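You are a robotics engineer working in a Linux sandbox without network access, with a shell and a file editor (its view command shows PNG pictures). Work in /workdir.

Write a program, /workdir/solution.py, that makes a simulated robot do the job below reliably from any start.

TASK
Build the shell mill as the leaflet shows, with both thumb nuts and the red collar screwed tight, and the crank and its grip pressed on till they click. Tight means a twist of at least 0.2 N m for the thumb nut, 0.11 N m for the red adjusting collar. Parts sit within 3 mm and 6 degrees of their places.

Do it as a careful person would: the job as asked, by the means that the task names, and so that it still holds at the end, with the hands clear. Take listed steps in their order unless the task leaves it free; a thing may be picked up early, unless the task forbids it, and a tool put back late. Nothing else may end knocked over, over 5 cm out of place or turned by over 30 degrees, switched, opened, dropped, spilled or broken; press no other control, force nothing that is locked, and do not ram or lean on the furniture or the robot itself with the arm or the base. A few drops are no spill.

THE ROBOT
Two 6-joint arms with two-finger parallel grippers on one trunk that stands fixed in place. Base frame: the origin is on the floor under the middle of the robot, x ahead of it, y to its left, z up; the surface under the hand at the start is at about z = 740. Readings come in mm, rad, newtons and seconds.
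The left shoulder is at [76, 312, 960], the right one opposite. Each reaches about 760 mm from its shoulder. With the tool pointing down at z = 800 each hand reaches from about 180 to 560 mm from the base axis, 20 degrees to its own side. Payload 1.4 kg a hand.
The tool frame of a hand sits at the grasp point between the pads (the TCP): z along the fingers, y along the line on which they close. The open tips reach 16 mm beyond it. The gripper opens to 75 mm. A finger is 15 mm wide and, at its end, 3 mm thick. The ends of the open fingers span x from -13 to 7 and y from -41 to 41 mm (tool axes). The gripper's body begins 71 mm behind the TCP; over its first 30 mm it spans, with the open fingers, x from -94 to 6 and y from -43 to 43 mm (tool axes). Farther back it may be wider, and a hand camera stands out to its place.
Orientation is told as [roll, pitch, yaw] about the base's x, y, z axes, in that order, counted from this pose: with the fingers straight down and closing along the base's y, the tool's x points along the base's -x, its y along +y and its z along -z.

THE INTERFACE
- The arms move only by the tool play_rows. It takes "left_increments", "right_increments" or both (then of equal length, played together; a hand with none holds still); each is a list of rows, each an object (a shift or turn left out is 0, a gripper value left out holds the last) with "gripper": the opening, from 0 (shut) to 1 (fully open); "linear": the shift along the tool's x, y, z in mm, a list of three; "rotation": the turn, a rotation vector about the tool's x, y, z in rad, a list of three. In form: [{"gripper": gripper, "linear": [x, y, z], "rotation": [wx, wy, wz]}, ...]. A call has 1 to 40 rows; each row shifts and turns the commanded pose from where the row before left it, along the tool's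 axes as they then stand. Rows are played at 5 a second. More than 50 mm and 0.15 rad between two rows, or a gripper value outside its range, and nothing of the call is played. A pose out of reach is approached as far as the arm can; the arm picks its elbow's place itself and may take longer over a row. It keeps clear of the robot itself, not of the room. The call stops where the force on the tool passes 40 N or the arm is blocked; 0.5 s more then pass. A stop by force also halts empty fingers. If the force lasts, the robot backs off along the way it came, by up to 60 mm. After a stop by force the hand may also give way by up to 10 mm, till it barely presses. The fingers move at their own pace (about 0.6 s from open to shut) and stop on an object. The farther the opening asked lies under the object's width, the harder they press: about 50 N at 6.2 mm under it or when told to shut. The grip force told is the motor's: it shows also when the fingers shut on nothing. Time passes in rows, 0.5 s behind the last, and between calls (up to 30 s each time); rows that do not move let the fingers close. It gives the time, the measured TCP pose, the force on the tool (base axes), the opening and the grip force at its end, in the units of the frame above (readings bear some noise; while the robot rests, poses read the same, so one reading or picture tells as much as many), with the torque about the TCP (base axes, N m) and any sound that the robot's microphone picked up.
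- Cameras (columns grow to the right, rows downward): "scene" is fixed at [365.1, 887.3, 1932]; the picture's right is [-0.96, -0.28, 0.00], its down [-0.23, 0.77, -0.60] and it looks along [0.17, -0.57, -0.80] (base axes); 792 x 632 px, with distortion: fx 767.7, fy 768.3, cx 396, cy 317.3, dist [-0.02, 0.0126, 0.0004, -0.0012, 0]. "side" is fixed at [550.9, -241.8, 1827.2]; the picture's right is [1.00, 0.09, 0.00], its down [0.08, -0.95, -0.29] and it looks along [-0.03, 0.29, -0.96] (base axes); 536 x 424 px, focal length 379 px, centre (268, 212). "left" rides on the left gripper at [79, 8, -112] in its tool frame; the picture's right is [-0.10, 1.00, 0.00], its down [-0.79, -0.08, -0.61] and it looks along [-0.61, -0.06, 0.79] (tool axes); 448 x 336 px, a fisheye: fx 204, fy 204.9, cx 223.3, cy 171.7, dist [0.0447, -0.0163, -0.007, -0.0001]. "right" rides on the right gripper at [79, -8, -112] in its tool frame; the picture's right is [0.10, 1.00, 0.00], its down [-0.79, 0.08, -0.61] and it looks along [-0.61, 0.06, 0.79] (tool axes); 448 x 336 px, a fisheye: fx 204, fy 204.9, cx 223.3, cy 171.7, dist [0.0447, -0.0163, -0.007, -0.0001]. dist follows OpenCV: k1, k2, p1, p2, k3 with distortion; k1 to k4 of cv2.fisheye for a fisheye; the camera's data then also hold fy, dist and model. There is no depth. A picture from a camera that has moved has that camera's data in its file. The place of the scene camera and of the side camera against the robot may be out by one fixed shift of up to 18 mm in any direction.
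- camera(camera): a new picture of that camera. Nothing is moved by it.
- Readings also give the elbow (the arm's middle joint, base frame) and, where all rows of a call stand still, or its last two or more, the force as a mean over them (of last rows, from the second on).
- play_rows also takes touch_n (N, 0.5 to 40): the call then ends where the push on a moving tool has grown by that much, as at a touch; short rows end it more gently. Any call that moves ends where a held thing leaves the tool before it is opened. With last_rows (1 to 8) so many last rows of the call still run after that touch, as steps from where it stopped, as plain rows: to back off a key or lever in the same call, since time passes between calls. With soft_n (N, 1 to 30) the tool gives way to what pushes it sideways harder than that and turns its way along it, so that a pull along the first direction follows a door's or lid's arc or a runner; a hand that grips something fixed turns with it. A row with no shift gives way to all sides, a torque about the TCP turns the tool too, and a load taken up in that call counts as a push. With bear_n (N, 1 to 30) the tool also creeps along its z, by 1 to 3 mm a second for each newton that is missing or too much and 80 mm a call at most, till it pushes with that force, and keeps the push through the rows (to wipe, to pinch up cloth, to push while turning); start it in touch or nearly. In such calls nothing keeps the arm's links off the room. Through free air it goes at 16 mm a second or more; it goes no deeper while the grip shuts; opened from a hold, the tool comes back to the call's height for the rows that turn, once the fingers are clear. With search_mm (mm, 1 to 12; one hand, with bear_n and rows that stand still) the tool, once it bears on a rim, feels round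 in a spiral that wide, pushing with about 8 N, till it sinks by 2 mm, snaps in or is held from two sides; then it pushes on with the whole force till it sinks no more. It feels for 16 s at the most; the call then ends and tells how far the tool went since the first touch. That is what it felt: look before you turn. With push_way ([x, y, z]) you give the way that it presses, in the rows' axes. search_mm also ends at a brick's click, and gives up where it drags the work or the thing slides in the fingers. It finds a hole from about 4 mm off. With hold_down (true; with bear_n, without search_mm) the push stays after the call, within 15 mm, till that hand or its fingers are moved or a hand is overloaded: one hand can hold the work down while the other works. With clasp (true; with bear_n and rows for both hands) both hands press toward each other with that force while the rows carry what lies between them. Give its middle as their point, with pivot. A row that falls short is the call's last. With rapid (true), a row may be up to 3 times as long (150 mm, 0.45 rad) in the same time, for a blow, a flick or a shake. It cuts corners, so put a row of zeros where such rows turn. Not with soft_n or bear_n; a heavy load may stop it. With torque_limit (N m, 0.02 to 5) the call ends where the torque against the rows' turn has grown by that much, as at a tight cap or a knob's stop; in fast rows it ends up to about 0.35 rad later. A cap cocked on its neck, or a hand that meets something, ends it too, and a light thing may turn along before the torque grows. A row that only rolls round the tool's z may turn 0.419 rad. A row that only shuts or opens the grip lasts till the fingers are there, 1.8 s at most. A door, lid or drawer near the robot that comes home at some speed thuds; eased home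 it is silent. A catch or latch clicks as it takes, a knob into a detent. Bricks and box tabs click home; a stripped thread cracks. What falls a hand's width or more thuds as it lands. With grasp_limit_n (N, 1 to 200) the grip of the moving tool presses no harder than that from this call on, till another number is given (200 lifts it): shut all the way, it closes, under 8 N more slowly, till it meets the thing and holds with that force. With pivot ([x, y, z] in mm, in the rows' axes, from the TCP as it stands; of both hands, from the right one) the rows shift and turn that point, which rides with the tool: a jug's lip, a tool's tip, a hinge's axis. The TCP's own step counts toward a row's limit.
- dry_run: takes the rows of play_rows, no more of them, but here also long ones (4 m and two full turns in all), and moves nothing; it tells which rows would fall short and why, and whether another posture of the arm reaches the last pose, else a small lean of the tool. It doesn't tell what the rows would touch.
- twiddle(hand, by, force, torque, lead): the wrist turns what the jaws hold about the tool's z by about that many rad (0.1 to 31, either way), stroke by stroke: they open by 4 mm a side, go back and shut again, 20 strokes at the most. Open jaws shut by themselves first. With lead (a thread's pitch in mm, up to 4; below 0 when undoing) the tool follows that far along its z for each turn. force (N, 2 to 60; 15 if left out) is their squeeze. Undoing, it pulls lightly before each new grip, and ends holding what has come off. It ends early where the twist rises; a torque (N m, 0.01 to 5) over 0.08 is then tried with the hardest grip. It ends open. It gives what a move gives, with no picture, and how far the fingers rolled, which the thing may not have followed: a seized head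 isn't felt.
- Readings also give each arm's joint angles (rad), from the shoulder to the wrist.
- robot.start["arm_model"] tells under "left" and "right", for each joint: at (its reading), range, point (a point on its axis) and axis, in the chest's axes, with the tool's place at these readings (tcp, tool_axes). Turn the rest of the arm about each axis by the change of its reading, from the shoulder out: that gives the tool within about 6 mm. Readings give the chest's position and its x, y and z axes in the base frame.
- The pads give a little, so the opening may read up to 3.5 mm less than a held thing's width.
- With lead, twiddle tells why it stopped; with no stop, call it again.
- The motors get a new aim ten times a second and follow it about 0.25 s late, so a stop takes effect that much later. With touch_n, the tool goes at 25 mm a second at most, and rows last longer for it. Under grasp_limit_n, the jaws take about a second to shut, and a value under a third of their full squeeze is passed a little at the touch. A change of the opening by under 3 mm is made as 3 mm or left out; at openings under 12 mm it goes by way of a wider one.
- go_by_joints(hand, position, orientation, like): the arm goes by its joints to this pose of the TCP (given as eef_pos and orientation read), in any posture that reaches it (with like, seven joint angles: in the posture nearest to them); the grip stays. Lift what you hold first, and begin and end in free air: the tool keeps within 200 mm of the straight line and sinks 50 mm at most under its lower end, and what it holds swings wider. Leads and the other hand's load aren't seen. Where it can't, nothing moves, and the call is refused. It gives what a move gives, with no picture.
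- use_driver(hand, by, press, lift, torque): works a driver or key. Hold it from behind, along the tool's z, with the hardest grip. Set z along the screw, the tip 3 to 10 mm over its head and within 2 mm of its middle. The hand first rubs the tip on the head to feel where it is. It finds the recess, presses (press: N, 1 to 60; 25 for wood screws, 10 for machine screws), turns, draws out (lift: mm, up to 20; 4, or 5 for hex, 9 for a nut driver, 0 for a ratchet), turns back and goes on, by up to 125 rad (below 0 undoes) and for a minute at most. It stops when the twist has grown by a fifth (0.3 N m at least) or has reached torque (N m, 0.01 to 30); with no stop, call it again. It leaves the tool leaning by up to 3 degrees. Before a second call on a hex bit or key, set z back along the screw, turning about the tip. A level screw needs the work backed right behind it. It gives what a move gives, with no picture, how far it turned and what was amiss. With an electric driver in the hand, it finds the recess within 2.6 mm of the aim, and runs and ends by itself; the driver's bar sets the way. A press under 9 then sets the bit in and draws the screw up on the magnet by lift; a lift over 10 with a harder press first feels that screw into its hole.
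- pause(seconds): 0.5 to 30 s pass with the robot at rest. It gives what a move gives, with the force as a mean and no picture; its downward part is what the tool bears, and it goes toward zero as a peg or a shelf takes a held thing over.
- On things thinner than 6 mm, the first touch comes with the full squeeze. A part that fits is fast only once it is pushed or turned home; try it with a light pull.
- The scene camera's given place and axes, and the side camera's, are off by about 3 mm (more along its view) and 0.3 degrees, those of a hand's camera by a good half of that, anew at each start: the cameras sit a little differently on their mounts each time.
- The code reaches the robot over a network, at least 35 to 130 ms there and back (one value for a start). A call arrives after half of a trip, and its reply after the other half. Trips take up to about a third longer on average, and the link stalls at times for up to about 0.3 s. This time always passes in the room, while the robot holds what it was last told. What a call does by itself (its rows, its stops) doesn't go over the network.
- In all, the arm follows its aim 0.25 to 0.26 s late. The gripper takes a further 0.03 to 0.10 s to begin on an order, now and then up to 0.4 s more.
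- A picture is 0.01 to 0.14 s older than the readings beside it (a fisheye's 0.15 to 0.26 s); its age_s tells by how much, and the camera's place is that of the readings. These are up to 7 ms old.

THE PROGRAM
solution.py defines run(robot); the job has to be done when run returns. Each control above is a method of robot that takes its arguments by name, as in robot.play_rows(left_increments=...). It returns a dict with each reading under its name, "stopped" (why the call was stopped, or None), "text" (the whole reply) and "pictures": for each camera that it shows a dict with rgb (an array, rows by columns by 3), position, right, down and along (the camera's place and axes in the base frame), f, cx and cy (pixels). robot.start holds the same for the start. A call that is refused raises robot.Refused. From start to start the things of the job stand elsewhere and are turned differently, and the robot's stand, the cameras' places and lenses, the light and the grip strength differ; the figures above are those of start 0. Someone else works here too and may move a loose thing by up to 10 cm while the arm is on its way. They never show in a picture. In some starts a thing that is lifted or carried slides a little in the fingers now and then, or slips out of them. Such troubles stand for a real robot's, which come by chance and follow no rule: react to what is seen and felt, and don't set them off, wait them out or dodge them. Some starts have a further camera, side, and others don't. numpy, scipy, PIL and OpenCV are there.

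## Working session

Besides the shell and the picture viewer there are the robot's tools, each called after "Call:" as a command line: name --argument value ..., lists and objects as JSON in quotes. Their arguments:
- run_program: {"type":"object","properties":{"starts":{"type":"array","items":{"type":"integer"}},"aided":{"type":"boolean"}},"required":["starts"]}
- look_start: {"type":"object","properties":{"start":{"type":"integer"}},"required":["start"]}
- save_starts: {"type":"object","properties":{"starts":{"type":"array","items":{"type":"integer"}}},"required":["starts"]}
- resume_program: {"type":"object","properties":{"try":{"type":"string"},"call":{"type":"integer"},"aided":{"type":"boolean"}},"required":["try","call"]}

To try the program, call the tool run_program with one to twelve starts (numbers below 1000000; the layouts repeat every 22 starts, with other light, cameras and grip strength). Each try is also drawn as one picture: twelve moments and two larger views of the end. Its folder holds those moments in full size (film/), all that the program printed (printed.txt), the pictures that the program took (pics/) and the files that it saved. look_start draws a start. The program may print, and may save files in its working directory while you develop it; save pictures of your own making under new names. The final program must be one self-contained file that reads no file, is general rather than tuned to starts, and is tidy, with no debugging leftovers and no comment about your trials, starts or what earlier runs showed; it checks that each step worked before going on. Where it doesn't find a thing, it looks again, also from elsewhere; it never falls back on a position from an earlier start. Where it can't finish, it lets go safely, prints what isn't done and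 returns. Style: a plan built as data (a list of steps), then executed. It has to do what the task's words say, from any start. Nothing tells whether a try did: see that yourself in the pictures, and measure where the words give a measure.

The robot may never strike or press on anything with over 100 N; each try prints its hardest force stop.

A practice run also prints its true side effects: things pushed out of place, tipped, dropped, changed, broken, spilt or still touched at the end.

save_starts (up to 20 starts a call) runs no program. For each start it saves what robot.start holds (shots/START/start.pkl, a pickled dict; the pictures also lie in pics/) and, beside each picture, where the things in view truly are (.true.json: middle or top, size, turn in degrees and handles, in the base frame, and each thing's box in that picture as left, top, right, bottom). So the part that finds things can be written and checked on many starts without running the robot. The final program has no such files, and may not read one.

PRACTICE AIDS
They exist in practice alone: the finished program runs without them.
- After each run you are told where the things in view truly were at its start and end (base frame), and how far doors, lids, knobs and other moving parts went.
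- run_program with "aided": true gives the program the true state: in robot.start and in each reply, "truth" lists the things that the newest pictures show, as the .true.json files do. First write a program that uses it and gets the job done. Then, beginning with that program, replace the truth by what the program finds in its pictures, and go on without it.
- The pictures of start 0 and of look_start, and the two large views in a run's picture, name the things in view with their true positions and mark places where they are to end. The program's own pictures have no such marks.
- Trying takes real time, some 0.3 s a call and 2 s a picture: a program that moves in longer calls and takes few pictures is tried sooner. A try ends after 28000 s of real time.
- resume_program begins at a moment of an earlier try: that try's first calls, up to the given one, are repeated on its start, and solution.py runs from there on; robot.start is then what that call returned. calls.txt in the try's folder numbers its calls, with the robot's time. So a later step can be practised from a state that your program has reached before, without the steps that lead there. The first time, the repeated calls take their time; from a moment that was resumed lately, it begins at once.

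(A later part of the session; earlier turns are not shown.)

```bash
cd /workdir && cat src/arm.py src/sight.py
```

```text
# ---------------------------------------------------------------- driving an arm

FULL_GAP, FULL_SQUEEZE = 75.0, 200
PADS = (0.0, 0.0, 9.0)
TREMOR, LONGEST_LEAD = 0.45, 235.0
STIFFNESS = np.array([80.0, 80.0, 80.0, 10.0, 10.0, 10.0])
# How far a joint stays behind its aim: expected values and spreads (rad, rad per N m, kg).
LAGS = {
    "friction": ([0.003, 0.005, 0.005, 0.008, 0.008, 0.006], [0.0015, 0.003, 0.003, 0.004, 0.004, 0.003]),
    "loaded friction": ([0, 0.0013, 0.0013, 0.005, 0.005, 0], [0, 0.0004, 0.0004, 0.002, 0.002, 0]),
    "droop": ([0] * 6, [0.001, 0.002, 0.002, 0.004, 0.003, 0.003]),
    "loaded droop": ([0] * 6, 0.04 / STIFFNESS),
    "load": ([0], [0]),
}


class Setback(Exception):
    """A step went otherwise than planned."""


def read_pose(reply, hand):
    return pose(Rotation.from_euler("xyz", reply[hand + "_orientation"]).as_matrix() @ DOWN_POSE,
                reply[hand + "_eef_pos"])


class Lag:
    """Learns how far each soft joint stays behind its aim, and the anchor: the pose that the rows count from."""

    def __init__(self):
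        self.values, doubt = (np.concatenate(column).astype(float) for column in zip(*LAGS.values()))
        self.belief = Belief()
        self.slot = self.belief.enrol(self, doubt)
        self.anchor = Body(self.belief, "anchor", None)

    def nudge(self, change):
        self.values += change

    @staticmethod
    def terms(hand, joints, ways):
        """What the values are multiplied by, for each row and joint."""
        torques = gravity_torques(hand, joints, 0.0)
        own = [factor[..., None] * np.eye(6) for factor in (ways, ways * abs(torques), np.ones_like(ways), torques)]
        return np.concatenate([*own, ((torques - gravity_torques(hand, joints, 1.0)) / STIFFNESS)[..., None]], -1)

    def learn(self, terms, levers, point, short, runs):
        """Takes in how far the joints fell short after their runs; levers tell how they move a point of the hand."""
        shares = np.linalg.pinv(levers)
        link = self.belief.widen(self.slot, terms) - shares @ self.anchor.motion(point)
        tremor = TREMOR * shares[:, 3:]
        doubt = np.repeat([0.001, 0.002], 3) + 0.4 * norm(tremor) + 0.02 * (abs(runs) < 0.001 + 2 * norm(tremor))
        noise = tremor @ tremor.T + np.diag(doubt ** 2)
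        self.belief.loosen(slice(12, 18), np.array(LAGS["droop"][1]) * 0.2 * math.sqrt(min(norm(runs), 1.0)))
        surprise = short @ np.linalg.solve(link @ self.belief.cov @ link.T + noise, short)
        weight = np.linalg.inv(noise) / max(1.0, surprise / 15)
        self.belief.fuse(link, weight, weight @ short)

    def take_load(self, mass):
        self.values[-1] = mass
        self.belief.loosen(slice(24, 25), np.array([0.3 * mass]), keep=0.0)


class Arm(ArmModel):
    """Moves the true hand by aiming each soft joint past its friction and its load."""

    def __init__(self, world, name):
        self.world, self.reply, reading = world, world.robot.start, read_pose(world.robot.start, name)
        self.lens = View(name, self.reply["pictures"][name])
        super().__init__(world.belief, name, reading, inverse(reading) @ self.lens.told)
        self.home = joints_for(name, pose(attitude(0.25 * SIDE[name], 0.35), (310, 430 * SIDE[name], 1020)))
        self.fingers = [Body(world.belief, "finger", FINGER) for _ in range(2)]
        self.lag, self.clicks, self.holding_gap = Lag(), 0, 0.0
        self.count_from(self.reply, 0.1)
        self.note_gap()

    @property
    def aim(self):
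        return self.lag.anchor.pose @ self.played

    def count_from(self, reply, doubt):
        """Takes note that the robot has set the aim to about where the hand is read."""
        self.lag.anchor.put(read_pose(reply, self.name), tilt=2 * doubt, yaw=2 * doubt, level=6 * doubt, height=6 * doubt)
        self.played = pose()

    def note_gap(self):
        self.gap = self.reply[self.name + "_finger_gap"]
        for finger, side in zip(self.fingers, (-1, 1)):
            finger.holder, finger.local = self, pose(np.diag([1, side, 1]), [0, side * self.gap / 2, 0])

    def hand_at(self, tool):
        """The shapes of the hand, each with its pose."""
        return [(finger.shape, tool @ finger.local) for finger in self.fingers] + [(PALM.shape, tool)]

    def rows_through(self, aims, rapid):
        rows = []
        for aim in aims:
            step = inverse(self.aim) @ aim
            size = max(norm(step[:3, 3]) / 49, norm(turn_vector(step)) / 0.148) / (3 if rapid else 1)
            for goal in between(self.aim, aim, 1 + int(size)):
                step = inverse(self.aim) @ goal
                linear, rotation = step[:3, 3].round(1), turn_vector(step).round(4)
                self.played = self.played @ pose(turn(rotation), linear)
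                rows.append({"linear": linear.tolist(), "rotation": rotation.tolist()})
        return rows

    def play(self, rows, path=(), **options):
        """Plays rows and takes in the readings; gives the reason if the rows were cut short."""
        for first in range(0, len(rows), 40):
            reply = self.reply = self.world.robot.play_rows(**{self.name + "_increments": rows[first:first + 40]}, **options)
            self.clicks += bool(re.search("heard.*(snap|click)", reply["text"]))
            halt = reply["stopped"] or next((line for line in reply["text"].splitlines() if "out of reach" in line), None)
            if halt:
                self.count_from(reply, 2.5)
                if reply["stopped"]:
                    self.world.other(self).count_from(reply, 0.3)
                break
        self.note_gap()
        self.moved(np.vstack([*(() if halt else path), self.motors_at(read_pose(reply, self.name))]))
        return halt

    def check_hold(self):
        body, gap = self.held, self.holding_gap
        if body and self.gap < 0.7 * gap:
            body.put(None)
            self.hold(None)
            self.set_gap(gap + 5)
            raise Setback(f"the {body.name} has slipped out of the jaws")

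    def motors_at(self, reading):
        coarse = np.delete(self.reply[self.name + "_joint angles"], 2)
        fine = joints_for(self.name, reading)
        return fine if np.all(abs(fine - coarse) < 0.2) else coarse

    def follow(self, joints, efforts=None, free=True, **options):
        """Goes through joint angles, one a row; free tells that nothing touches.

        efforts are the twist (N m) and the force (N) that the hand is to exert in each row."""
        if np.isnan(joints).any():
            raise Setback(f"the {self.name} hand can't reach that far")
        slack = self.slack_along(joints - self.joints + self.motors)
        motors = joints - self.bend(joints - self.error["offset"], slack)
        runs = [np.zeros(6)]
        for step in np.diff(np.vstack([self.motors, motors]), axis=0):
            runs.append(np.where(runs[-1] * step < 0, np.clip(runs[-1], -0.002, 0.002), runs[-1]) + step)
        terms = Lag.terms(self.name, joints, np.clip(np.array(runs[1:]) / 0.002, -1, 1))
        points, axes, tool = self.frames(joints[-1])
        aims, levers = motors + terms @ self.lag.values, spin(axes, points, apply(tool, PADS))
        if efforts is not None:
            aims = np.clip(aims + efforts * np.repeat([1, 1e-3], 3) @ levers / STIFFNESS, JOINT_LOW, JOINT_HIGH)
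        halt = self.play(self.rows_through(tool_for(self.name, aims), options.get("rapid")), motors[:-1], **options)
        self.check_hold()
        if halt:
            raise Setback(halt)
        if free and efforts is None:
            TRACE.append((self.name, self.held and self.held.name, terms[-1], aims[-1] - self.motors, motors[-1] - self.motors, runs[-1], 0, levers, len(joints), NC[0]))  #DEV
            self.lag.learn(terms[-1], levers, apply(tool, PADS), motors[-1] - self.motors, runs[-1])

    def arrive(self, joints, **options):
        """Goes through joint angles and slows down before the last."""
        before = joints[-2] if len(joints) > 1 else self.joints
        if abs(joints[-1] - before).max() > 0.025:
            joints = np.vstack([joints[:-1], before + np.outer([0.6, 0.9, 1.0], joints[-1] - before)])
        self.follow(joints, **options)

    def glide(self, goal, pace=8.0, **options):
        """Moves the hand along a straight line, pace millimetres a row."""
        step = inverse(self.tool) @ goal
        count = 1 + int(max(norm(step[:3, 3]), 150 * norm(turn_vector(step))) / pace)
        self.arrive(self.joints_at(between(self.tool, goal, count)), **options)

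    def exert(self, tool, shares, twist=(0.0, 0.0, 0.0), force=(0.0, 0.0, 0.0)):
        """Keeps to a pose and exerts in each row a share of a twist and a force."""
        self.follow(np.tile(self.joints_at(tool), (len(shares), 1)), np.outer(shares, [*twist, *force]), rapid=True)

    def might(self, joints):
        """How hard the hand can push down (N) before the arm counts as blocked or the wrist's aim meets its end."""
        points, axes, tool = self.frames(joints)
        levers = np.cross(tool[..., None, :3, 3] - points, axes)[..., 2]
        give = 1e-3 * levers / STIFFNESS
        spare = (JOINT_HIGH + self.error["offset"] - joints)[..., 3]
        return np.minimum(LONGEST_LEAD / dot(levers, give), spare / np.maximum(give[..., 3], 1e-6))

    def hold(self, body):
        self.held, self.holding_gap = body, self.gap
        self.lag.take_load(self.load)

    def set_gap(self, gap, **options):
        self.play([{"gripper": float(np.clip(gap / FULL_GAP, 0, 1))}], **options)

# ---------------------------------------------------------------- matching shapes to pictures

SUPPORTED = 0.25


class Sight:
    """The edges of a placed shape that a view shows."""

    def __init__(self, view, shape, place, blockers=(), spacing=2.5):
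        self.view, self.middle, eye = view, apply(place, shape.middle), view.pose[:3, 3]
        self.range = norm(self.middle - eye)
        self.scale = self.range / view.focal[0]
        points, ways = shape.edges(apply(inverse(place), eye), spacing * self.scale)
        points, ways = apply(place, points), ways @ place[:3, :3].T
        uv, slopes = view.slopes(points)
        keep = np.flatnonzero(view.shows(uv))
        keep = keep[unhidden(eye, points[keep], blockers)]
        self.share = len(keep) / max(len(points), 1)
        self.points, self.uv, self.slopes = points[keep], uv[keep], slopes[keep]
        self.normals = unit(np.einsum("nij,nj->ni", self.slopes, ways[keep])[:, ::-1] * [1, -1])

    @cached_property
    def flow(self):
        """How each pixel moves with a turn and a shift of the shape (n x 2 x 6)."""
        return np.concatenate([np.cross((self.points - self.middle)[:, None], self.slopes), self.slopes], 2)

    @cached_property
    def floor(self):
        """The covariance of what no number of edge points can settle: errors of shape, light and lens."""
        size = max(norm(self.uv.std(0)), 1.0)
        ray = unit(self.middle - self.view.pose[:3, 3])
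        return block_diag(np.eye(3) * (0.25 / size) ** 2,
                          np.eye(3) * (0.08 + 0.15 * self.scale) ** 2 + np.outer(ray, ray) * (0.3 * self.range / size) ** 2)

    def gather(self, move, reach):
        """Finds the picture's edges near where the shape's lie after a move."""
        self.rows = np.einsum("ni,nij->nj", self.normals, self.flow)
        offsets, self.strengths = self.view.edge_marks(self.uv + self.flow @ move, self.normals, reach)
        self.offsets = offsets + (self.rows @ move)[:, None]

    def weigh(self, move, blur):
        """What the edges near a move tell about the move, in information form."""
        odds = self.strengths * np.exp(-0.5 * ((self.offsets - (self.rows @ move)[:, None]) / blur) ** 2)
        total = odds.sum(1)
        self.support = np.minimum(total, 1).mean()
        weighted = self.rows.T * total / (total + 0.3) / (0.3 + blur) ** 2
        weight, pull = weighted @ self.rows, weighted @ (dot(odds, self.offsets) / (total + 1e-9))
        damping = np.linalg.inv(np.eye(6) + weight @ self.floor)
        return damping @ weight, damping @ pull


def support_by(sights):
    return sum(sight.support * len(sight.uv) for sight in sights) / max(sum(len(sight.uv) for sight in sights), 1)


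def unhidden(eye, points, blockers):
    """Which points the eye sees past the blockers, given as (shape, pose)."""
    seen, reach, rays = np.ones(len(points), bool), norm(points - eye), unit(points - eye)
    if len(points) and len(blockers):
        middles = np.array([place[:3, :3] @ shape.middle + place[:3, 3] for shape, place in blockers]) - eye
        radii = np.array([shape.radius for shape, _ in blockers])
        along = rays @ middles.T
        nearest = np.clip(along, 0, reach[:, None])
        near = dot(middles, middles) - nearest * (2 * along - nearest) < radii ** 2
        for index in np.flatnonzero(near.any(0)):
            (shape, place), tested = blockers[index], np.flatnonzero(near[:, index] & seen)
            depth = shape.cast((eye - place[:3, 3]) @ place[:3, :3], rays[tested] @ place[:3, :3])[0]
            seen[tested] = depth > reach[tested] - 1.5
    return seen


def refine(views, shape, place, things, doubt):
    """Fits a shape's pose to views whose cameras are taken as right; gives the pose and its support."""
    blockers, cov, support = [(thing.shape, thing.pose) for thing in things], np.diag(doubt ** 2), 0.0
    for blurs in ((1.8, 1.4, 1.1), (1.1, 0.8, 0.7, 0.7)):
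        sights = [sight for view in views if len((sight := Sight(view, shape, place, blockers + view.hands)).uv) > 7]
        if not sights:
            break
        move = np.zeros(6)
        for sight in sights:
            sight.gather(move, 4.0)
        for blur in blurs:
            weight, pull = (sum(terms) for terms in zip(*(sight.weigh(move, blur) for sight in sights)))
            move = cov @ np.linalg.solve(np.eye(6) + weight @ cov, pull)
        place = shifted(turned(place, move[:3], sights[0].middle), move[3:])
        support = support_by(sights)
    return place, support


def root_of(cov):
    values, vectors = np.linalg.eigh(cov)
    return vectors * np.sqrt(np.maximum(values, 0))


def anneal(score, sway, blurs, random, crowd=500):
    """The best standard-normal numbers by a score; one unit of each moves the pixels by its sway."""
    draws = random.normal(size=(crowd * (6 if sway.max() > 8 else 2), len(sway))) * 1.3
    draws[0] = 0
    for blur in blurs:
        best = draws[np.argsort(0.003 * dot(draws, draws) - score(draws.astype(np.float32), blur))[:30]]
        steps = random.normal(size=(crowd, len(sway))) / np.sqrt(4 + 2 * (sway / blur) ** 2)
        draws = np.vstack([best, best[(random.random(crowd) ** 2 * 30).astype(int)] + steps])
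    return best[0]


class FixedCamera(Body):
    """A camera in the room; like an arm, it tells its pose and how that follows from the errors."""

    def __init__(self, belief, name, picture):
        super().__init__(belief, name, None, View(name, picture).told)
        self.doubt(tilt=0.5, yaw=0.5, level=12.0, height=12.0)

    @property
    def camera(self):
        return self.pose

    def motion(self, point, lens=True):
        return super().motion(point)


class World:
    """The arms, the cameras and the things on the bench, kept up to date from pictures."""

    def __init__(self, robot, names):
        self.robot, self.belief, self.random = robot, Belief(), np.random.default_rng(0)
        self.arms = {hand: Arm(self, hand) for hand in SIDE}
        self.cameras = {name: self.arms.get(name) or FixedCamera(self.belief, name, picture)
                        for name, picture in robot.start["pictures"].items()}
        self.mill, self.plank = Body(self.belief, "base", MILL), Body(self.belief, "board", PLANK)
        self.parts = {name: Body(self.belief, name, KINDS[name.split()[-1]]) for name in names}
        self.leaflet, self.setbacks = ([-160.0, -120.0], [260.0, 115.0]), 0

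    @property
    def things(self):
        return [body for body in (self.mill, *self.parts.values()) if body.known]

    def other(self, arm):
        return next(each for each in self.arms.values() if each is not arm)

    def whims(self, count):
        """Random costs that grow with each setback, so that a new attempt goes another way."""
        return self.random.normal(size=count) * 0.5 * min(self.setbacks, 4) if self.setbacks else 0.0

    def floor(self, points):
        """The height of the table, the board or the mill's foot plate under points."""
        flat = apply(inverse(self.mill.pose), points)[..., :2]
        on_board, on_plate = (np.all((flat > low) & (flat < high), -1) for low, high in (BOARD, PLATE))
        return self.mill.pose[2, 3] + BOARD_THICKNESS * (on_board - 1.0) + PLATE_THICKNESS * on_plate

    def open_air(self, points):
        """How far points lie over the bench and short of the leaflet."""
        x, y, z = np.moveaxis(apply(inverse(self.mill.pose), points), -1, 0)
        return np.minimum(points[..., 2] - self.floor(points), np.interp(y, *self.leaflet) + LEAFLET_LEAN * z - x)

    def hands(self):
        return [each for arm in self.arms.values() for each in arm.hand_at(arm.tool)]

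    def sight(self, view, body):
        view.pose = self.cameras[view.name].camera
        others = [(thing.shape, thing.pose) for thing in self.things if thing is not body]
        return Sight(view, body.shape, body.pose, others + self.hands())

    def snap(self, name):
        time.sleep(0.3)
        view = View(name, self.robot.camera(camera=name)["pictures"][name])
        if name in self.arms:
            self.arms[name].moved([self.arms[name].motors_at(view.told @ inverse(self.arms[name].mount))])
        view.pose, view.hands = self.cameras[name].camera, self.hands()
        return view

    def lock(self, views, bodies):
        """Fits bodies and cameras to the newest views together; gives how well the pictures support each body."""
        belief, change = self.belief, np.zeros(len(self.belief.cov))
        for breadth in (1.0, 0.35, 0.12, 0.0):
            owners = {sight: body for view in views for body in bodies if len((sight := self.sight(view, body)).uv) > 7}
            if not owners:
                belief.nudge(-change)
                return dict.fromkeys(bodies, 0.0)
            link = np.vstack([body.motion(sight.middle) - self.cameras[sight.view.name].motion(sight.middle, lens=True)
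                              for sight, body in owners.items()])
            cov = link @ belief.cov @ link.T
            move, travel = self.rough_move(list(owners), root_of(cov) * breadth)
            if travel < 3.0:
                break
            step = belief.cov @ link.T @ np.linalg.solve(cov + 1e-9 * np.diag(np.diag(cov) + 1e-6), move)
            belief.nudge(step)
            change += step
        belief.nudge(-change)
        made = link @ change
        for sight, own in zip(owners, move.reshape(-1, 6)):
            sight.gather(own, 4.0)
        for blur in (1.5, 1.1, 0.8, 0.6, 0.6):
            weights, pulls = zip(*(sight.weigh(own, blur) for sight, own in zip(owners, move.reshape(-1, 6))))
            trusted = np.repeat([sight.support > SUPPORTED for sight in owners], 6)
            weight = block_diag(*weights) * trusted
            pull = np.concatenate(pulls) * trusted + weight @ made
            move = cov @ np.linalg.solve(np.eye(len(cov)) + weight @ cov, pull) - made
        belief.fuse(link, weight, pull)
        for view in views:
            view.pose = self.cameras[view.name].camera
        return {body: support_by([sight for sight in owners if owners[sight] is body]) for body in bodies}

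    def rough_move(self, sights, root):
        """Searches the moves that the doubts allow; gives the best one and how many pixels it spans."""
        stride = 1 + sum(len(sight.uv) for sight in sights) // 300
        marks = [(sight.view, sight.uv[::stride], sight.normals[::stride], sight.flow[::stride] @ own)
                 for sight, own in zip(sights, np.split(root, len(sights)))]
        across = np.vstack([np.einsum("ni,nij->nj", normals, flow) for _, _, normals, flow in marks])
        _, sway, ways = np.linalg.svd(across / math.sqrt(len(across)), full_matrices=False)
        if sway[0] < 0.8:
            return np.zeros(len(root)), 0.0
        sway, ways = sway[sway > 0.3][:7], ways[sway > 0.3][:7]
        marks = [(view, np.float32(uv), normals, np.float32(flow @ ways.T).reshape(-1, len(sway)).T)
                 for view, uv, normals, flow in marks]

        def score(draws, blur):
            return sum(view.edge_score(uv + (draws @ flow).reshape(len(draws), -1, 2), normals, blur).sum(1)
                       for view, uv, normals, flow in marks) / len(across)

        best = anneal(score, sway, [b for b in np.repeat(BLURS, 2) if b < 1.6 * sway[0]], self.random)
        return root @ (best @ ways), norm(best * sway)

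    def in_view(self, view, body):
        middle = apply(inverse(view.pose), body.middle)
        size = body.shape.radius / norm(middle) * view.focal[0]
        return size > 8 and view.shows(view.pixels(middle), -size / 2)

    def look(self, name, skip=()):
        """Takes a picture and places the camera by the things that are known to stand still."""
        view = self.snap(name)
        marks = [body for body in self.things if body.still and body not in skip and self.in_view(view, body)]
        view.supports = self.lock([view], [self.plank] + marks)
        return view

    def find_mill(self, view):
        """Searches a view for the mill's base on its board; gives how well it fits and its pose."""
        best = pose(position=[520.0, 0.0, 749.0])
        for span, step, yaws, blur in ((220, 5.0, range(-12, 13, 6), 5.0), (25, 2.0, range(-4, 5), 2.5),
                                       (5, 0.5, np.arange(-1, 1.1, 0.25), 2.5)):
            line = np.arange(-span, span + 0.1, step)
            shifts, found = np.array(list(itertools.product(line, line, [0.0]))), []
            for yaw in yaws:
                place = best @ pose(yawed(yaw * DEGREE))
                scores = 0.0
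                for kind, worth in ((MILL, 1.0), (PLANK, 0.3)):
                    sight = Sight(view, kind.shape, place, spacing=10.0)
                    if len(sight.uv):
                        uv = view.project(sight.points + shifts[:, None])
                        scores = scores + worth * (view.edge_score(uv, sight.normals, blur) * view.shows(uv)).mean(1)
                found.append((np.max(scores), shifted(place, shifts[np.argmax(scores)])))
            fit, best = max(found, key=lambda each: each[0])
        return fit, best
```

```bash
cd /workdir && cat src/plan.py
```

```text
# ---------------------------------------------------------------- keeping clear, paths and viewpoints

PLATFORM = np.array([160.0, 435.0, 840.0])
AMPLE = 25.0
LINK_RADII = np.array([12, 12, 12, 17, 36, 42, 42, 45, 36, 36, 36, 45], float)
HAND_RADII = np.array([14, 25, 36, 40] * 2, float)


def link_balls(hand, points, axes, tool):
    """Centres of the balls that cover the camera on its bar, the wrist and the forearm."""
    y = 8.0 * SIDE[hand]
    near = apply(tool, [(10, y / 2, -120), (35, y, -120), (60, y, -120), (84, y, -118), (-44, 0, -120), (-44, 0, -165)])
    elbow, wrist = points[..., 2:3, :], points[..., 3:4, :]
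    motor = points[..., 4:5, :] + 50 * SIDE[hand] * axes[..., 4:5, :]
    return np.concatenate([near, motor, wrist + (elbow - wrist) * np.linspace(0, 1, 5)[:, None]], -2)


def hand_distance(points, gap):
    """How far points in the tool's frame lie from the fingers and the palm."""
    beside = np.column_stack([points[:, 0], abs(points[:, 1]) - gap / 2, points[:, 2]])
    return np.minimum(FINGER.shape.distance(beside), PALM.solids[0].distance(points) - 3)


def strain(arm, joints):
    """A cost that grows as joints near their ends or the arm nears its full length."""
    motors = joints - arm.error["offset"]
    spare = np.minimum(np.minimum(motors - JOINT_LOW, JOINT_HIGH - motors).min(-1), 1.35 - abs(motors[..., 4] - 1.57))
    spare = np.minimum(spare - 0.07, motors[..., 2] - FORE_ANGLE - 0.3)
    return np.where(spare > 0, 2 * np.clip(1 - spare / 0.35, 0, 1) ** 2, np.inf)


class Space:
    """What one arm has to keep clear of, as things stand now."""

    def __init__(self, world, arm, skip=(), other_joints=None):
        self.world, self.arm, other = world, arm, world.other(arm)
        self.held = arm.held if arm.held not in skip else None
        points = np.vstack([apply(body.pose, body.shape.skin) for body in world.things
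                            if body not in skip and body is not arm.held])
        cells = (points // 14) @ [1.0, 1e3, 1e6]
        self.points = points[np.argsort(cells)]
        _, self.firsts, self.counts = np.unique(np.sort(cells), return_index=True, return_counts=True)
        self.centres = (self.points[self.firsts] // 14 + 0.5) * 14
        self.tree = KDTree(points)
        hand = [(x, s * (other.gap / 2 + y), z) for s in (-1, 1)
                for x, y, z in ((0, 0, 5), (-12, 3, -18), (-25, 12, -55), (-65, 12, -72))]
        frames = other.frames(np.array([other.joints] if other_joints is None else other_joints))
        self.other = np.hstack([link_balls(other.name, *frames), apply(frames[2], hand)]).reshape(-1, 3)
        self.other_radii = np.resize(np.append(LINK_RADII, HAND_RADII), len(self.other))

    def link_room(self, joints):
        """The room round the camera and the arm's links, less the margin that they need."""
        arm = self.arm
        balls = link_balls(arm.name, *arm.frames(joints))
        room = (np.minimum(self.tree.query(balls, distance_upper_bound=80)[0], self.world.open_air(balls) + 3) - LINK_RADII - 5).min(1)
        points, axes, tool = frames_for(arm.name, joints - arm.error["offset"])
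        ends = np.concatenate([link_balls(arm.name, points, axes, tool)[:, 3:8], tool[:, None, :3, 3]], 1)
        sizes = np.append(LINK_RADII[3:8], 30.0)
        platform = norm(np.maximum(np.where([False, True, False], abs(ends), ends) - PLATFORM, 0)) - sizes - 12
        upper = points[:, 1:2] + (points[:, 2:3] - points[:, 1:2]) * np.linspace(-0.25, 1, 6)[:, None]
        own = norm(ends[:, :, None] - upper[:, None]).min(2) - sizes - 55
        apart = (cdist(balls.reshape(-1, 3), self.other) - self.other_radii).min(1).reshape(len(balls), -1) - LINK_RADII - 10
        return np.column_stack([room, platform, own, apart]).min(1)

    def floor_room(self, tools, gaps):
        """The room under the fingers."""
        skin = apply(tools, FINGER_RIM)
        spread = (tools[:, :3, 1] * np.reshape(gaps, (-1, 1)) / 2)[:, None] + tools[:, None, :3, 1] * FINGER_RIM[:, 1:2]
        middle = skin - tools[:, None, :3, 1] * FINGER_RIM[:, 1:2]
        return np.minimum(self.world.open_air(middle + spread), self.world.open_air(middle - spread)).min(1)

    def nearest(self, frames, middle, radius, distance, enough):
        """For each frame, the least distance(points in the frame, its index) of any obstacle point."""
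        back, room = inverse(frames), np.full(len(frames), enough)
        index, cell = np.nonzero(cdist(apply(frames, [middle])[:, 0], self.centres) < radius + enough + 12)

        def measure(points):
            return distance(np.einsum("nij,nj->ni", back[index, :3, :3], points) + back[index, :3, 3], index)

        close = measure(self.centres[cell]) < enough + 12
        counts = self.counts[cell[close]]
        index = np.repeat(index[close], counts)
        members = np.repeat(self.firsts[cell[close]] - np.cumsum(counts) + counts, counts) + np.arange(counts.sum())
        np.minimum.at(room, index, measure(self.points[members]))
        return room

    def room(self, joints, gaps, enough=AMPLE, floor_worth=1.0):
        """The least room round the arm, the hand and what it holds, at each set of joint angles."""
        tools, gaps = self.arm.frames(joints)[2], np.broadcast_to(gaps, len(joints))
        apart = hand_distance(apply(inverse(tools), self.other).reshape(-1, 3), np.repeat(gaps, len(self.other)))
        rooms = [self.link_room(joints), self.floor_room(tools, gaps) * floor_worth,
                 (apart.reshape(len(tools), -1) - self.other_radii).min(1) - 5,
                 self.nearest(tools, (-40, 0, -55), 100, lambda points, index: hand_distance(points, gaps[index]), enough)]
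        if self.held:
            shape, places = self.held.shape, tools @ self.held.local
            rooms += [self.world.open_air(apply(places, shape.skin[::3])).min(1),
                      self.nearest(places, shape.middle, shape.radius, lambda points, _: shape.distance(points), enough)]
        return np.nanmin(rooms, 0)

    def line(self, start, end, pace):
        """Joint angles from start to end that move the hand about pace millimetres each."""
        probes = apply(self.arm.frames(np.linspace(start, end, 5))[2], [(0, 0, 10), (80, 0, -115), (-44, 0, -170)])
        length = max(norm(np.diff(probes, axis=0)).sum(0).max(), 250 * abs(end - start).max())
        return np.linspace(start, end, 2 + int(length / pace))[1:]

    def detours(self, joints):
        """Poses higher up and nearer the shoulder than this one, as joint angles, the nearest first."""
        tool = self.arm.frames(joints)[2]
        inward = unit((SHOULDER[self.arm.name] - tool[:3, 3]) * [1, 1, 0])
        shifts = [UP * up + inward * back for up, back in ((40, 0), (0, 60), (90, 0), (50, 70), (150, 20), (110, 90), (40, 140),
                                                           (215, 30), (190, 110), (250, 90), (130, 190), (250, 190))]
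        options = self.arm.joints_at(shifted(tool, np.array(shifts)))
        return [joints, *options[strain(self.arm, options) < np.inf]]

    def path(self, goal, pace, margin):
        """Joint angles for each row of a way to the goal's joint angles that keeps a margin of room, or None."""
        start, gap = self.arm.joints, self.arm.gap
        ends = self.room(np.array([start, goal]), gap)
        tips = self.arm.frames(np.array([start, goal]))[2][:, :3, 3]
        verdicts = {}

        def clear(a, b):
            key = a.tobytes() + b.tobytes()
            if key not in verdicts:
                joints = self.line(a, b, 14.0)
                needed = np.minimum((ends - 2 + 0.1 * cdist(self.arm.frames(joints)[2][:, :3, 3], tips)).min(1), margin)
                verdicts[key] = np.all(self.room(joints, gap, margin + 1.0) > needed)
            return verdicts[key]

        middles = [[]] + [[joints_for(self.arm.name, pose(attitude(0.0, 0.6), (x, y * SIDE[self.arm.name], 1030)))]
                          for x, y in ((380, 300), (400, 150))]
        routes = [[start, a, *middle, b, goal] for a in self.detours(start) for b in self.detours(goal) for middle in middles]
        for route in sorted(routes, key=lambda route: norm(np.diff(route, axis=0)).sum()):
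            legs = [(a, b) for a, b in zip(route, route[1:]) if a is not b]
            if all(clear(a, b) for a, b in legs[:1] + legs[:0:-1]):
                return np.vstack([self.line(a, b, pace) for a, b in legs])
        return None

    def viewpoints(self, points, cost, subject=None):
        """Clear joint angles from which the camera shows the points, the best by cost(eye - points) first."""
        arm, point = self.arm, points.mean(0)
        away = point - SHOULDER[arm.name]
        bearing, rise, distance, aside, dip = (grid.ravel() for grid in np.meshgrid(
            math.atan2(away[1], away[0]) + np.arange(-90, 91, 15) * DEGREE, np.arange(5, 80, 12) * DEGREE,
            [130.0, 155.0, 185.0, 225.0, 280.0, 340.0], [-0.6, 0.0, 0.6], [0.0, 0.27, 0.52]))
        offsets = distance[:, None] * swung(-swung(*np.eye(3)[:2], bearing)[0], UP, rise)[0]
        rotations = attitude(bearing + aside + 0.1 * SIDE[arm.name], 0.913 - rise + dip)
        tools = pose(rotations, point + offsets - rotations @ arm.mount[:3, 3])
        joints = arm.joints_at(tools)
        costs = cost(offsets) + 0.3 * strain(arm, joints) + 0.3 * abs(aside) + 0.1 * abs(joints[:, 5])
        costs = np.where((aside == 0) & (dip == 0), np.inf, costs + self.world.whims(len(costs)))
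        order = np.argsort(costs)[:np.isfinite(costs).sum()]
        clear = (index for batch in np.array_split(order, len(order) // 60 + 1) if len(batch)
                 for index in batch[self.room(joints[batch], arm.gap) > 20])
        blockers = [(body.shape, body.pose) for body in self.world.things if body is not subject and not body.holder]
        blockers += self.world.other(arm).hand_at(self.world.other(arm).tool)

        def total(index):
            camera = tools[index] @ arm.mount
            shown = arm.lens.shows(arm.lens.pixels(apply(inverse(camera), points)), 20)
            return costs[index] - 4 * np.mean(shown & unhidden(camera[:3, 3], points, blockers + arm.hand_at(tools[index])))

        return joints[sorted(itertools.islice(clear, 60), key=total)]


# ---------------------------------------------------------------- choosing grasps

PITCHES = np.union1d(np.arange(-180, 180, 10), np.arange(-35, 70, 10)) * DEGREE
SPARE_GAP = 14.0


class Grasps:
    """All the ways to hold a kind of part; those that differ only by a likeness of the part share a family."""

    def __init__(self, kind):
        rows = [(bite, tool) for bite in kind.bites for tool in bite.tools(
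            *(grid.ravel() for grid in np.meshgrid(np.radians(bite.headings), PITCHES)))]
        self.bites, self.tools = [bite for bite, _ in rows], np.array([tool for _, tool in rows])
        self.widths, self.costs = np.array([(bite.width, bite.cost) for bite in self.bites]).T
        marks = (kind.likenesses[:, None] @ self.tools).reshape(-1, len(rows), 16) @ np.sqrt(np.arange(2.5, 18))
        _, firsts, self.family = np.unique(marks.min(0).round(6), return_index=True, return_inverse=True)
        rooms = np.array([hand_distance(apply(inverse(self.tools[index]), kind.shape.skin), self.widths[index] + 3).min()
                          for index in firsts])
        self.costs[rooms[self.family] < 1.2] = np.inf

    def by_family(self, costs):
        least = np.full(self.family.max() + 1, np.inf)
        np.minimum.at(least, self.family, costs)
        return least


@cache
def grasps_of(kind):
    return Grasps(kind)


@dataclass(eq=False)
class Stop:
    """A pose in which a part is taken or left, the way to it, from how far off it may slide there, and the push it needs."""
    place: np.ndarray
    way: np.ndarray
    slack: float = 0.0
    push: float = 0.0
    cost: float = 0.0


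@dataclass
class Move:
    """One pick and place: the tool in the part's frame, the next stop, the pose there, and how far short to let go."""
    arm: Arm
    bite: Bite
    grasp: np.ndarray
    stop: Stop
    place: np.ndarray
    short: float


class Router:
    """Finds the cheapest chain of picks and places that brings a part to one of some goals."""

    def __init__(self, world, body):
        self.world, self.body, self.grasps = world, body, grasps_of(body.kind)
        self.spaces = [Space(world, arm, [body], [world.other(arm).home]) for arm in world.arms.values()]
        self.costs, self.tables, self.shorts = {}, {}, {}

    def rough_costs(self, stop):
        """Rates each arm's grasps at a stop by reach alone."""
        tools = stop.place @ self.grasps.tools
        tried = np.flatnonzero(np.isfinite(self.grasps.costs) & (tools[:, 2, 2] < 0.2) & (abs(tools[:, 2, 1]) < 0.75))
        self.costs[stop] = np.full((2, len(tools)), np.inf)
        for costs, space in zip(self.costs[stop], self.spaces):
            there, before = (space.arm.joints_at(shifted(tools[tried], share * stop.way)) for share in (0, 1))
            twist = 0.3 * (there[:, 4] - 1.57) ** 2 + 0.1 * there[:, 5] ** 2
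            total = strain(space.arm, there) + strain(space.arm, before) + np.nan_to_num(twist)
            if stop.push:
                total += np.fmax(stop.push - space.arm.might(there), 0)
            costs[tried] = total + self.grasps.costs[tried] + stop.cost + self.world.whims(len(tried))
        self.tables[stop] = np.concatenate([self.grasps.by_family(costs) for costs in self.costs[stop]]) + 0.8

    def exact_costs(self, stop):
        """Adds what the lack of room round each grasp costs, and finds how near the stop each one gets."""
        length = norm(stop.way)
        offs = np.array([off for off in (0, 3, 6, 10, 16, 23, 31, 40, *range(50, 400, 12)) if off < length] + [length])
        offs = offs if stop.slack else np.append(offs[:-1:3], length)
        self.shorts[stop] = np.zeros_like(self.costs[stop])
        skin = self.body.shape.skin[::1 + len(self.body.shape.skin) // 400]
        for costs, shorts, space in zip(self.costs[stop], self.shorts[stop], self.spaces):
            tried = np.flatnonzero(np.isfinite(costs))
            for batch in np.array_split(tried, len(tried) // 30 + 1) if len(tried) else ():
                tools = shifted((stop.place @ self.grasps.tools[batch])[:, None], np.outer(offs, stop.way / length)).reshape(-1, 4, 4)
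                gaps = np.repeat(np.minimum(self.grasps.widths[batch] + SPARE_GAP, FULL_GAP), len(offs))
                room = space.room(space.arm.joints_at(tools), gaps, 10.0, floor_worth=3.0)
                if not stop.slack:
                    own = hand_distance(apply(inverse(tools) @ stop.place, skin).reshape(-1, 3), np.repeat(gaps, len(skin)))
                    room = np.minimum(room, 3 * own.reshape(len(tools), -1).min(1))
                room = np.minimum.accumulate(room.reshape(len(batch), -1)[:, ::-1], 1)[:, ::-1]
                extra = np.where((room > 2.0) & (offs <= stop.slack), 6 / np.maximum(room, 1) - 0.6 + offs / 8, np.inf)
                costs[batch] += extra.min(1)
                shorts[batch] = offs[extra.argmin(1)]
        self.tables[stop] = np.concatenate([self.grasps.by_family(costs) for costs in self.costs[stop]])

    def hardship(self, place):
        """What the best grasp costs that lifts the part from a pose."""
        stop = Stop(place, UP * 32)
        self.rough_costs(stop)
        self.exact_costs(stop)
        return self.tables[stop].min()

    def chain(self, layers):
        """The cost of the best chain through one stop of each layer, its stops, and the holds between them."""
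        reached, trail = np.zeros(len(layers[0])), []
        tables = [np.array([self.tables[stop] for stop in layer]) for layer in layers]
        for before, after in zip(tables, tables[1:]):
            taken = reached[:, None] + before
            left = taken.min(0) + after
            reached = left.min(1)
            trail.append((left.argmin(1), taken.argmin(0)))
        index, holds = [reached.argmin()], []
        for hold_for, stop_for in reversed(trail):
            holds.insert(0, hold_for[index[0]])
            index.insert(0, stop_for[holds[0]])
        return reached.min(), [layer[k] for layer, k in zip(layers, index)], holds

    def checked_chain(self, layers):
        for stop in itertools.chain(*layers):
            if stop not in self.tables:
                self.rough_costs(stop)
        for _ in range(25):
            cost, stops, holds = self.chain(layers)
            unchecked = [stop for stop in (stops[0], *stops[::-1]) if stop not in self.shorts]
            if cost == np.inf or not unchecked:
                return cost + 4 * len(holds), stops, holds
            self.exact_costs(unchecked[0])
        return np.inf, [], []

    def first_move(self, start, goals, halts):
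        """The first move of the best chain; halts() gives the stops where the part may be put down on the way."""
        best = self.checked_chain([[start], goals])
        between_stops = halts() if best[0] > 13 else []
        for count in (1, 2, 3):
            if between_stops and best[0] > 6 + 7 * count:
                best = min(best, self.checked_chain([[start], *[between_stops] * count, goals]), key=lambda each: each[0])
        cost, stops, holds = best
        if cost == np.inf:
            raise Setback(f"no grasp brings the {self.body.name} to its place")
        side, family = divmod(holds[0], len(self.tables[start]) // 2)
        take, leave = (np.where(self.grasps.family == family, self.costs[stop][side], np.inf).argmin() for stop in stops[:2])
        place = stops[1].place @ self.grasps.tools[leave] @ inverse(self.grasps.tools[take])
        print(f"  route {self.body.name} cost {cost:.1f} n {len(holds)} checked {len(self.shorts)}")  #DEV
        return Move(self.spaces[side].arm, self.grasps.bites[take], self.grasps.tools[take], stops[1], place,
                    self.shorts[stops[1]][side, leave])
```

```bash
cd /workdir && cat src/job.py
```

```text
# ---------------------------------------------------------------- looking and handling

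SURVEY = ((-165, 75), (-165, 230), (-165, 400), (20, 400), (20, 230), (105, 20))
SURE_FIND = 0.45


def lean_of(place):
    return math.acos(np.clip(place[2, 2], -1, 1)) / DEGREE


class Bench(World):
    """Moves the arms about the bench, finds the parts, picks them up and puts them down."""

    def travel(self, arm, goals):
        """Goes by a clear way to the first of the goals (joint angles) that has one."""
        for margin, goal in itertools.product((18, 10, 5, 2), goals):
            pace = min(4 + 2 * margin, 25 if arm.held else 40)
            path = Space(self, arm).path(goal, pace, margin) if np.isfinite(goal).all() else None
            if path is not None:
                arm.arrive(path)
                return
        raise Setback(f"the {arm.name} arm finds no clear way")

    def park(self, arm):
        if abs(arm.joints - arm.home).max() > 0.15:
            self.travel(arm, [arm.home])

    def view(self, arm, points, cost, subject=None):
        """Looks at points from the best place that the arm's camera can get to."""
        self.park(self.other(arm))
        self.travel(arm, Space(self, arm).viewpoints(np.array(points), cost, subject)[:6])
        return self.look(arm.name, skip=[subject])

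    def nearer_arm(self, point):
        return min(self.arms.values(), key=lambda arm: norm(point - SHOULDER[arm.name]))

    def get_bearings(self):
        """Finds the mill, and learns from a few looks at it how each arm differs from its readings."""
        fixed = [name for name in self.cameras if name not in self.arms]
        for name in (*fixed, *self.arms):
            fit, place = self.find_mill(self.snap(name))
            if fit > 0.5:
                break
        else:
            raise Setback("the mill's base isn't to be seen")
        self.mill.put(place)
        self.plank.put(place)
        for name, spot in HOLDERS.items():
            self.parts[name].put(place @ pose(position=spot), tilt=1.0, level=0.5, height=0.1)
        for arm in self.arms.values():
            arm.arrive(Space(self, arm).line(arm.joints, arm.home, 40.0))
        for name in fixed:
            self.look(name)
        for arm in self.arms.values():
            back = unit((SHOULDER[arm.name] - self.mill.middle) * [1, 1, 0])
            for swing, reach, rise in ((0.0, 250, 250), (-0.4, 170, 190), (0.35, 230, 120)):
                wish = yawed(swing * SIDE[arm.name]) @ back * reach + UP * rise
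                view = self.view(arm, [self.mill.middle], lambda offsets: norm(offsets - wish) / 50, self.plank)
                self.lock([view], arm.fingers)
            arm.set_gap(0.0)

    def overview(self, arm, point, swing=0.0):
        """A view of a point on the bench, taken from high enough to pass over anything that lies there."""
        wish = yawed(swing) @ unit((SHOULDER[arm.name] - point) * [1, 1, 0]) * 110 + UP * 250
        x, y, _ = apply(inverse(self.mill.pose), point)
        if x > PLATE[1, 0] and abs(y) < PLATE[1, 1]:
            wish = yawed(swing / 2) @ [-30, SIDE[arm.name] * 200, 230]
        return self.view(arm, [point], lambda offsets: norm(offsets - wish) / 50 + 10 * (offsets[:, 2] < 205))

    def survey(self):
        return [self.overview(arm, apply(self.mill.pose, [x, SIDE[arm.name] * y, 0]))
                for arm in reversed(self.arms.values()) for x, y in SURVEY]

    def close_ups(self, body, count):
        """Near views of a part from directions that differ well."""
        arm, views = self.nearer_arm(body.middle), []
        points = apply(body.pose, body.shape.skin[::1 + len(body.shape.skin) // 20])
        if arm.gap > 5:
            arm.set_gap(0.0)

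        def cost(offsets):
            alike = sum(np.exp(4 * (unit(offsets) @ unit(view.pose[:3, 3] - body.middle) - 1)) for view in views)
            return abs(norm(offsets) - 100 - 1.5 * body.shape.radius) / 50 + 3 * alike - unit(offsets)[:, 2]

        for _ in range(count):
            views.append(self.view(arm, points, cost, body))
        return views

    def find_parts(self, bodies, views):
        """Finds parts in views, and looks closer at those that are unclear or don't stand upright."""
        studied = {}
        for _ in range(4):
            for body in bodies:
                body.put(None)
            Finder(self, views).find(bodies)
            print("found", *(f"{b.name}:{b.score:.2f}" + (f"(t{lean_of(b.pose):.0f})" if b.known and lean_of(b.pose) > 2 else "") for b in bodies))  #DEV
            bodies = [body for body in bodies if not body.known or body.score < SURE_FIND or lean_of(body.pose) > 8]
            fresh = [body for body in bodies if body.known and norm(body.middle - studied.get(body, np.inf)) > 25]
            if not fresh:
                break
            for body in sorted(fresh, key=lambda body: -body.middle[1]):
                studied[body] = body.middle
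                views = views + self.close_ups(body, 3)

    def take_stock(self):
        views = self.survey()
        self.leaflet = Finder(self, views).leaflet()
        self.find_parts([body for body in self.parts.values() if not body.known], views)

    def prepare(self):
        self.get_bearings()
        self.take_stock()

    def unsettle(self):
        for arm in self.arms.values():
            arm.unsettle(self.mill.middle)

    def seek(self, body):
        """Finds a part that isn't where it was believed to be: first near there, then all over the bench."""
        body.put(None)
        views = []
        if body.last_seen is not None:
            point = np.append(body.last_seen[:2], self.mill.pose[2, 3])
            views = [self.overview(self.nearer_arm(point), point, swing) for swing in (-0.8, 0.8)]
            self.find_parts([body], views)
        if not body.known or body.score < SURE_FIND:
            body.put(None)
            self.find_parts([body], views + self.survey())
        if not body.known:
            raise Setback(f"the {body.name} isn't to be seen")

    def confirm(self, body):
        """Makes sure by a near view where a loose part lies."""
        for least in (0.3, 0.18):
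            if not body.known:
                self.seek(body)
            views = self.close_ups(body, 1)
            body.doubt(level=1.0, yaw=2.0, tilt=1.5 * (body.name in HOLDERS))
            body.score = self.lock(views, [body])[body]
            print("  confirm", body.name, round(body.score, 2))  #DEV
            if body.score > least:
                return
            body.put(None)
        raise Setback(f"the {body.name} isn't where it seemed to be")

    def free_spots(self, body, keep_clear=()):
        """The roomiest spots of the board for a part, and a tree of all that is in the way on it."""
        radius, spots = body.shape.radius, []
        others = np.vstack([apply(thing.pose, thing.shape.skin) for thing in self.things if thing is not body] + list(keep_clear))
        grid = apply(self.mill.pose, lattice(BOARD[0] + radius + 4, BOARD[1] - radius - 4, 10).reshape(-1, 3))
        tree = KDTree(others[:, :2])
        merit = np.minimum(tree.query(grid[:, :2])[0] - radius, 70) - 0.02 * norm(grid - body.middle)
        while len(spots) < 12 and merit.max() > -30:
            spots.append(grid[merit.argmax()])
            merit[norm(grid - spots[-1]) < 70] = -np.inf
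        return spots, tree

    def halts(self, body, rests, keep_clear=()):
        """Stops on free spots of the board."""
        (spots, tree), shape, stops = self.free_spots(body, keep_clear), body.shape, []
        for spot, rest in itertools.product(spots, rests):
            repeats = body.kind.repeats if abs(rest[2, 2]) > 0.99 else 1
            for yaw in np.radians(np.arange(0, 360 / repeats, 30) if repeats else [0]):
                place = pose(yawed(yaw) @ rest, spot) @ pose(position=-shape.middle)
                skin = apply(place, shape.skin)
                if tree.query(skin[::3, :2])[0].min() > 10:
                    stops.append(Stop(shifted(place, UP * (spot[2] - skin[:, 2].min())), UP * 30, cost=lean_of(place) / 180))
        return stops

    def reach_for(self, arm, body, grasp, width):
        """Brings the open jaws round a part from above."""
        self.park(self.other(arm))
        arm.set_gap(width + SPARE_GAP)
        tips = apply(body.pose @ grasp, FINGER_RIM)[:, 2].min()
        over = min(apply(body.pose, body.shape.skin)[:, 2].max() - tips, 90) + 12
        self.travel(arm, [arm.joints_at(shifted(body.pose @ grasp, UP * over))])
        for height, pace in ((8, 8.0), (0, 3.0)):
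            support = self.lock([self.look(arm.name, skip=[body])], [body])[body]
            print(f"  hover {support:.2f}")  #DEV
            if height and support < 0.35 * min(body.score, 0.6):
                raise Setback(f"the {body.name} has been moved")
            arm.glide(shifted(body.pose @ grasp, UP * height), pace)
        for _ in range(2):
            miss = (inverse(body.pose @ grasp) @ arm.tool)[:3, 3]
            print("  grasp miss", arm.tool[:3, :3] @ miss)  #DEV
            if norm(miss[::2]) < 1.5:
                break
            arm.glide(body.pose @ grasp, pace=3.0)

    def grip(self, arm, body, grasp, bite):
        """Shuts the jaws, which centre the part and turn it square to themselves."""
        arm.set_gap(0.0, grasp_limit_n=FULL_SQUEEZE)
        print("  gap", arm.gap, bite.width, arm.reply[arm.name + "_finger_force"])  #DEV
        if not -min(4.5, 0.7 * bite.width) < arm.gap - bite.width < 2:
            raise Setback(f"the jaws didn't close on the {body.name} as planned")
        body.hand_to(arm)
        arm.hold(body)
        flat = len(bite.headings) < 3
        self.belief.loosen(body.slot, np.array([0.05, 0.012, 0.05 * flat + 0.01, 0.4, 3.0, 0.4]))
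        point, across = apply(body.local, bite.point), (body.local @ grasp)[:3, 1]
        link = np.hstack([spin(np.eye(3), apply(body.local, body.pivot), point), slide(np.eye(3))])
        axes = np.eye(3)[::2] if flat else unit(np.cross(body.local[:3, 2], [0, 1, 0]))[None]
        self.belief.measure(self.belief.widen(body.slot, np.vstack([link[4], axes @ link[:3]])),
                            [-point[1], *axes @ np.cross(across, [0, 1, 0])], [0.3] + [0.01] * len(axes))

    def take(self, body, move):
        self.reach_for(move.arm, body, move.grasp, move.bite.width)
        self.grip(move.arm, body, move.grasp, move.bite)

    def track(self, arm, views):
        """Finds how the held part sits in the jaws, also if it has slid."""
        body = arm.held
        for shift, angle in ((0.5, 0.015), (5.0, 0.17)):
            before = body.local
            self.belief.loosen(body.slot, np.array([angle / 5, angle, angle / 5, shift, shift / 10, shift]))
            support = self.lock(views, [body])[body]
            slid = norm(apply(body.local, body.pivot) - apply(before, body.pivot))
            swing = norm(turn_vector(inverse(before) @ body.local))
            print(f"  track {support:.2f} slid {slid:.1f} {swing / DEGREE:.1f}" + " WIDE" * (shift > 1))  #DEV
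            if support > SUPPORTED and slid < 1.5 and swing < 0.03:
                break

    def steer(self, arm, place, **options):
        arm.glide(place @ inverse(arm.held.local), **options)

    def carry(self, arm, place):
        self.travel(arm, [arm.joints_at(place @ inverse(arm.held.local))])

    def let_go(self, arm, way):
        """Opens the jaws and draws the hand away."""
        if arm.held:
            arm.held.hand_to(None)
            arm.hold(None)
        goal = shifted(arm.tool, way)
        arm.set_gap(arm.gap + SPARE_GAP)
        arm.glide(goal)

    def put_down(self, arm, place):
        body = arm.held
        self.carry(arm, shifted(place, UP * 25))
        self.track(arm, [self.look(arm.name)])
        self.steer(arm, shifted(place, UP * 6))
        self.steer(arm, shifted(place, -UP), pace=2.0, free=False)
        self.let_go(arm, UP * 35)
        body.put(place, level=2.5, yaw=5.0, tilt=0.3 + lean_of(place) / 30, height=0.3)
        self.look(arm.name)

    def set_aside(self, arm):
        """Puts the held part down on a free spot, as nearly upright as the hold allows."""
        body, space = arm.held, Space(self, arm, [arm.held])
        spots, tree = self.free_spots(body)
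        headings, pitches = (grid.ravel() * DEGREE for grid in np.meshgrid(range(-90, 91, 15), range(-30, 90, 2)))
        places = pose(attitude(headings, pitches) @ body.local[:3, :3]) @ pose(position=-body.pivot)
        skin = body.shape.skin[ConvexHull(body.shape.skin).vertices]
        places = shifted(places, -UP * apply(places, skin)[..., 2].min(1, keepdims=True))
        places = shifted(places, np.array(spots)[:, None]).reshape(-1, 4, 4)
        joints = [arm.joints_at(shifted(places, UP * height) @ inverse(body.local)) for height in (0, 35)]
        costs = strain(arm, joints[0]) + strain(arm, joints[1]) + 10 * np.arccos(np.clip(places[:, 2, 2], -1, 1))
        for index in np.argsort(costs)[:np.isfinite(costs).sum()][:400]:
            lift = max(0.0, 2 - space.floor_room(arm.frames(joints[0][[index]])[2], arm.gap)[0])
            if (lift < 8 and tree.query(apply(places[index], skin)[:, :2])[0].min() > 10
                    and space.room(joints[0][[index]], arm.gap + SPARE_GAP, floor_worth=np.nan)[0] > 5):
                return self.put_down(arm, shifted(places[index], UP * lift))
        raise Setback(f"there is no place to put the {body.name} down")

    def headroom(self, body, place):
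        """How far a part has to rise from a pose to be clear of all that stands under it or reaches through it."""
        others = np.vstack([apply(thing.pose, thing.shape.skin) for thing in self.things if thing is not body])
        own = apply(place, [body.pivot, *body.shape.skin])
        under = KDTree(own[:, :2]).query(others[:, :2], distance_upper_bound=8)[0] < 8
        return others[under, 2].max(initial=0.0) + 14 - own[:, 2].min()

    def fetch(self, body, goals, keep_clear=()):
        """Takes a part in a hold that suits one of the goals, putting it down on the way if need be."""
        for _ in range(6):
            self.confirm(body)
            rests = [rest for rest in body.kind.rests if rest[2, 2] > body.pose[2, 2] - 0.25]
            start = Stop(body.pose, UP * max(32.0, self.headroom(body, body.pose)))
            move = Router(self, body).first_move(start, goals, lambda: self.halts(body, rests, keep_clear))
            self.take(body, move)
            move.arm.glide(shifted(move.arm.tool, start.way))
            self.track(move.arm, [self.look(move.arm.name)])
            if move.stop in goals:
                return move
            self.put_down(move.arm, move.place)
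        raise Setback(f"the {body.name} can't be turned the right way")

    def move_to_free_spot(self, body, keep_clear=()):
        move = self.fetch(body, self.halts(body, body.kind.rests[:1], keep_clear), keep_clear)
        self.put_down(move.arm, move.place)

    def clear_way(self, body, places):
        """Moves the other loose parts out of the room that a part takes up in these poses."""
        swept = apply(places, body.shape.skin).reshape(-1, 3)
        for part in self.parts.values():
            if part is not body and part.known and KDTree(swept).query(apply(part.pose, part.shape.skin))[0].min() < 12:
                self.move_to_free_spot(part, [swept])
        return swept

    def free_hands(self):
        """Puts down what is still held and parks the arms."""
        for arm in sorted(self.arms.values(), key=lambda arm: (bool(arm.held), arm.gap)):
            if arm.held:
                self.track(arm, [self.look(arm.name)])
                self.set_aside(arm)
            elif arm.gap > 2:
                arm.set_gap(arm.gap + SPARE_GAP / 2)
            self.park(arm)
```

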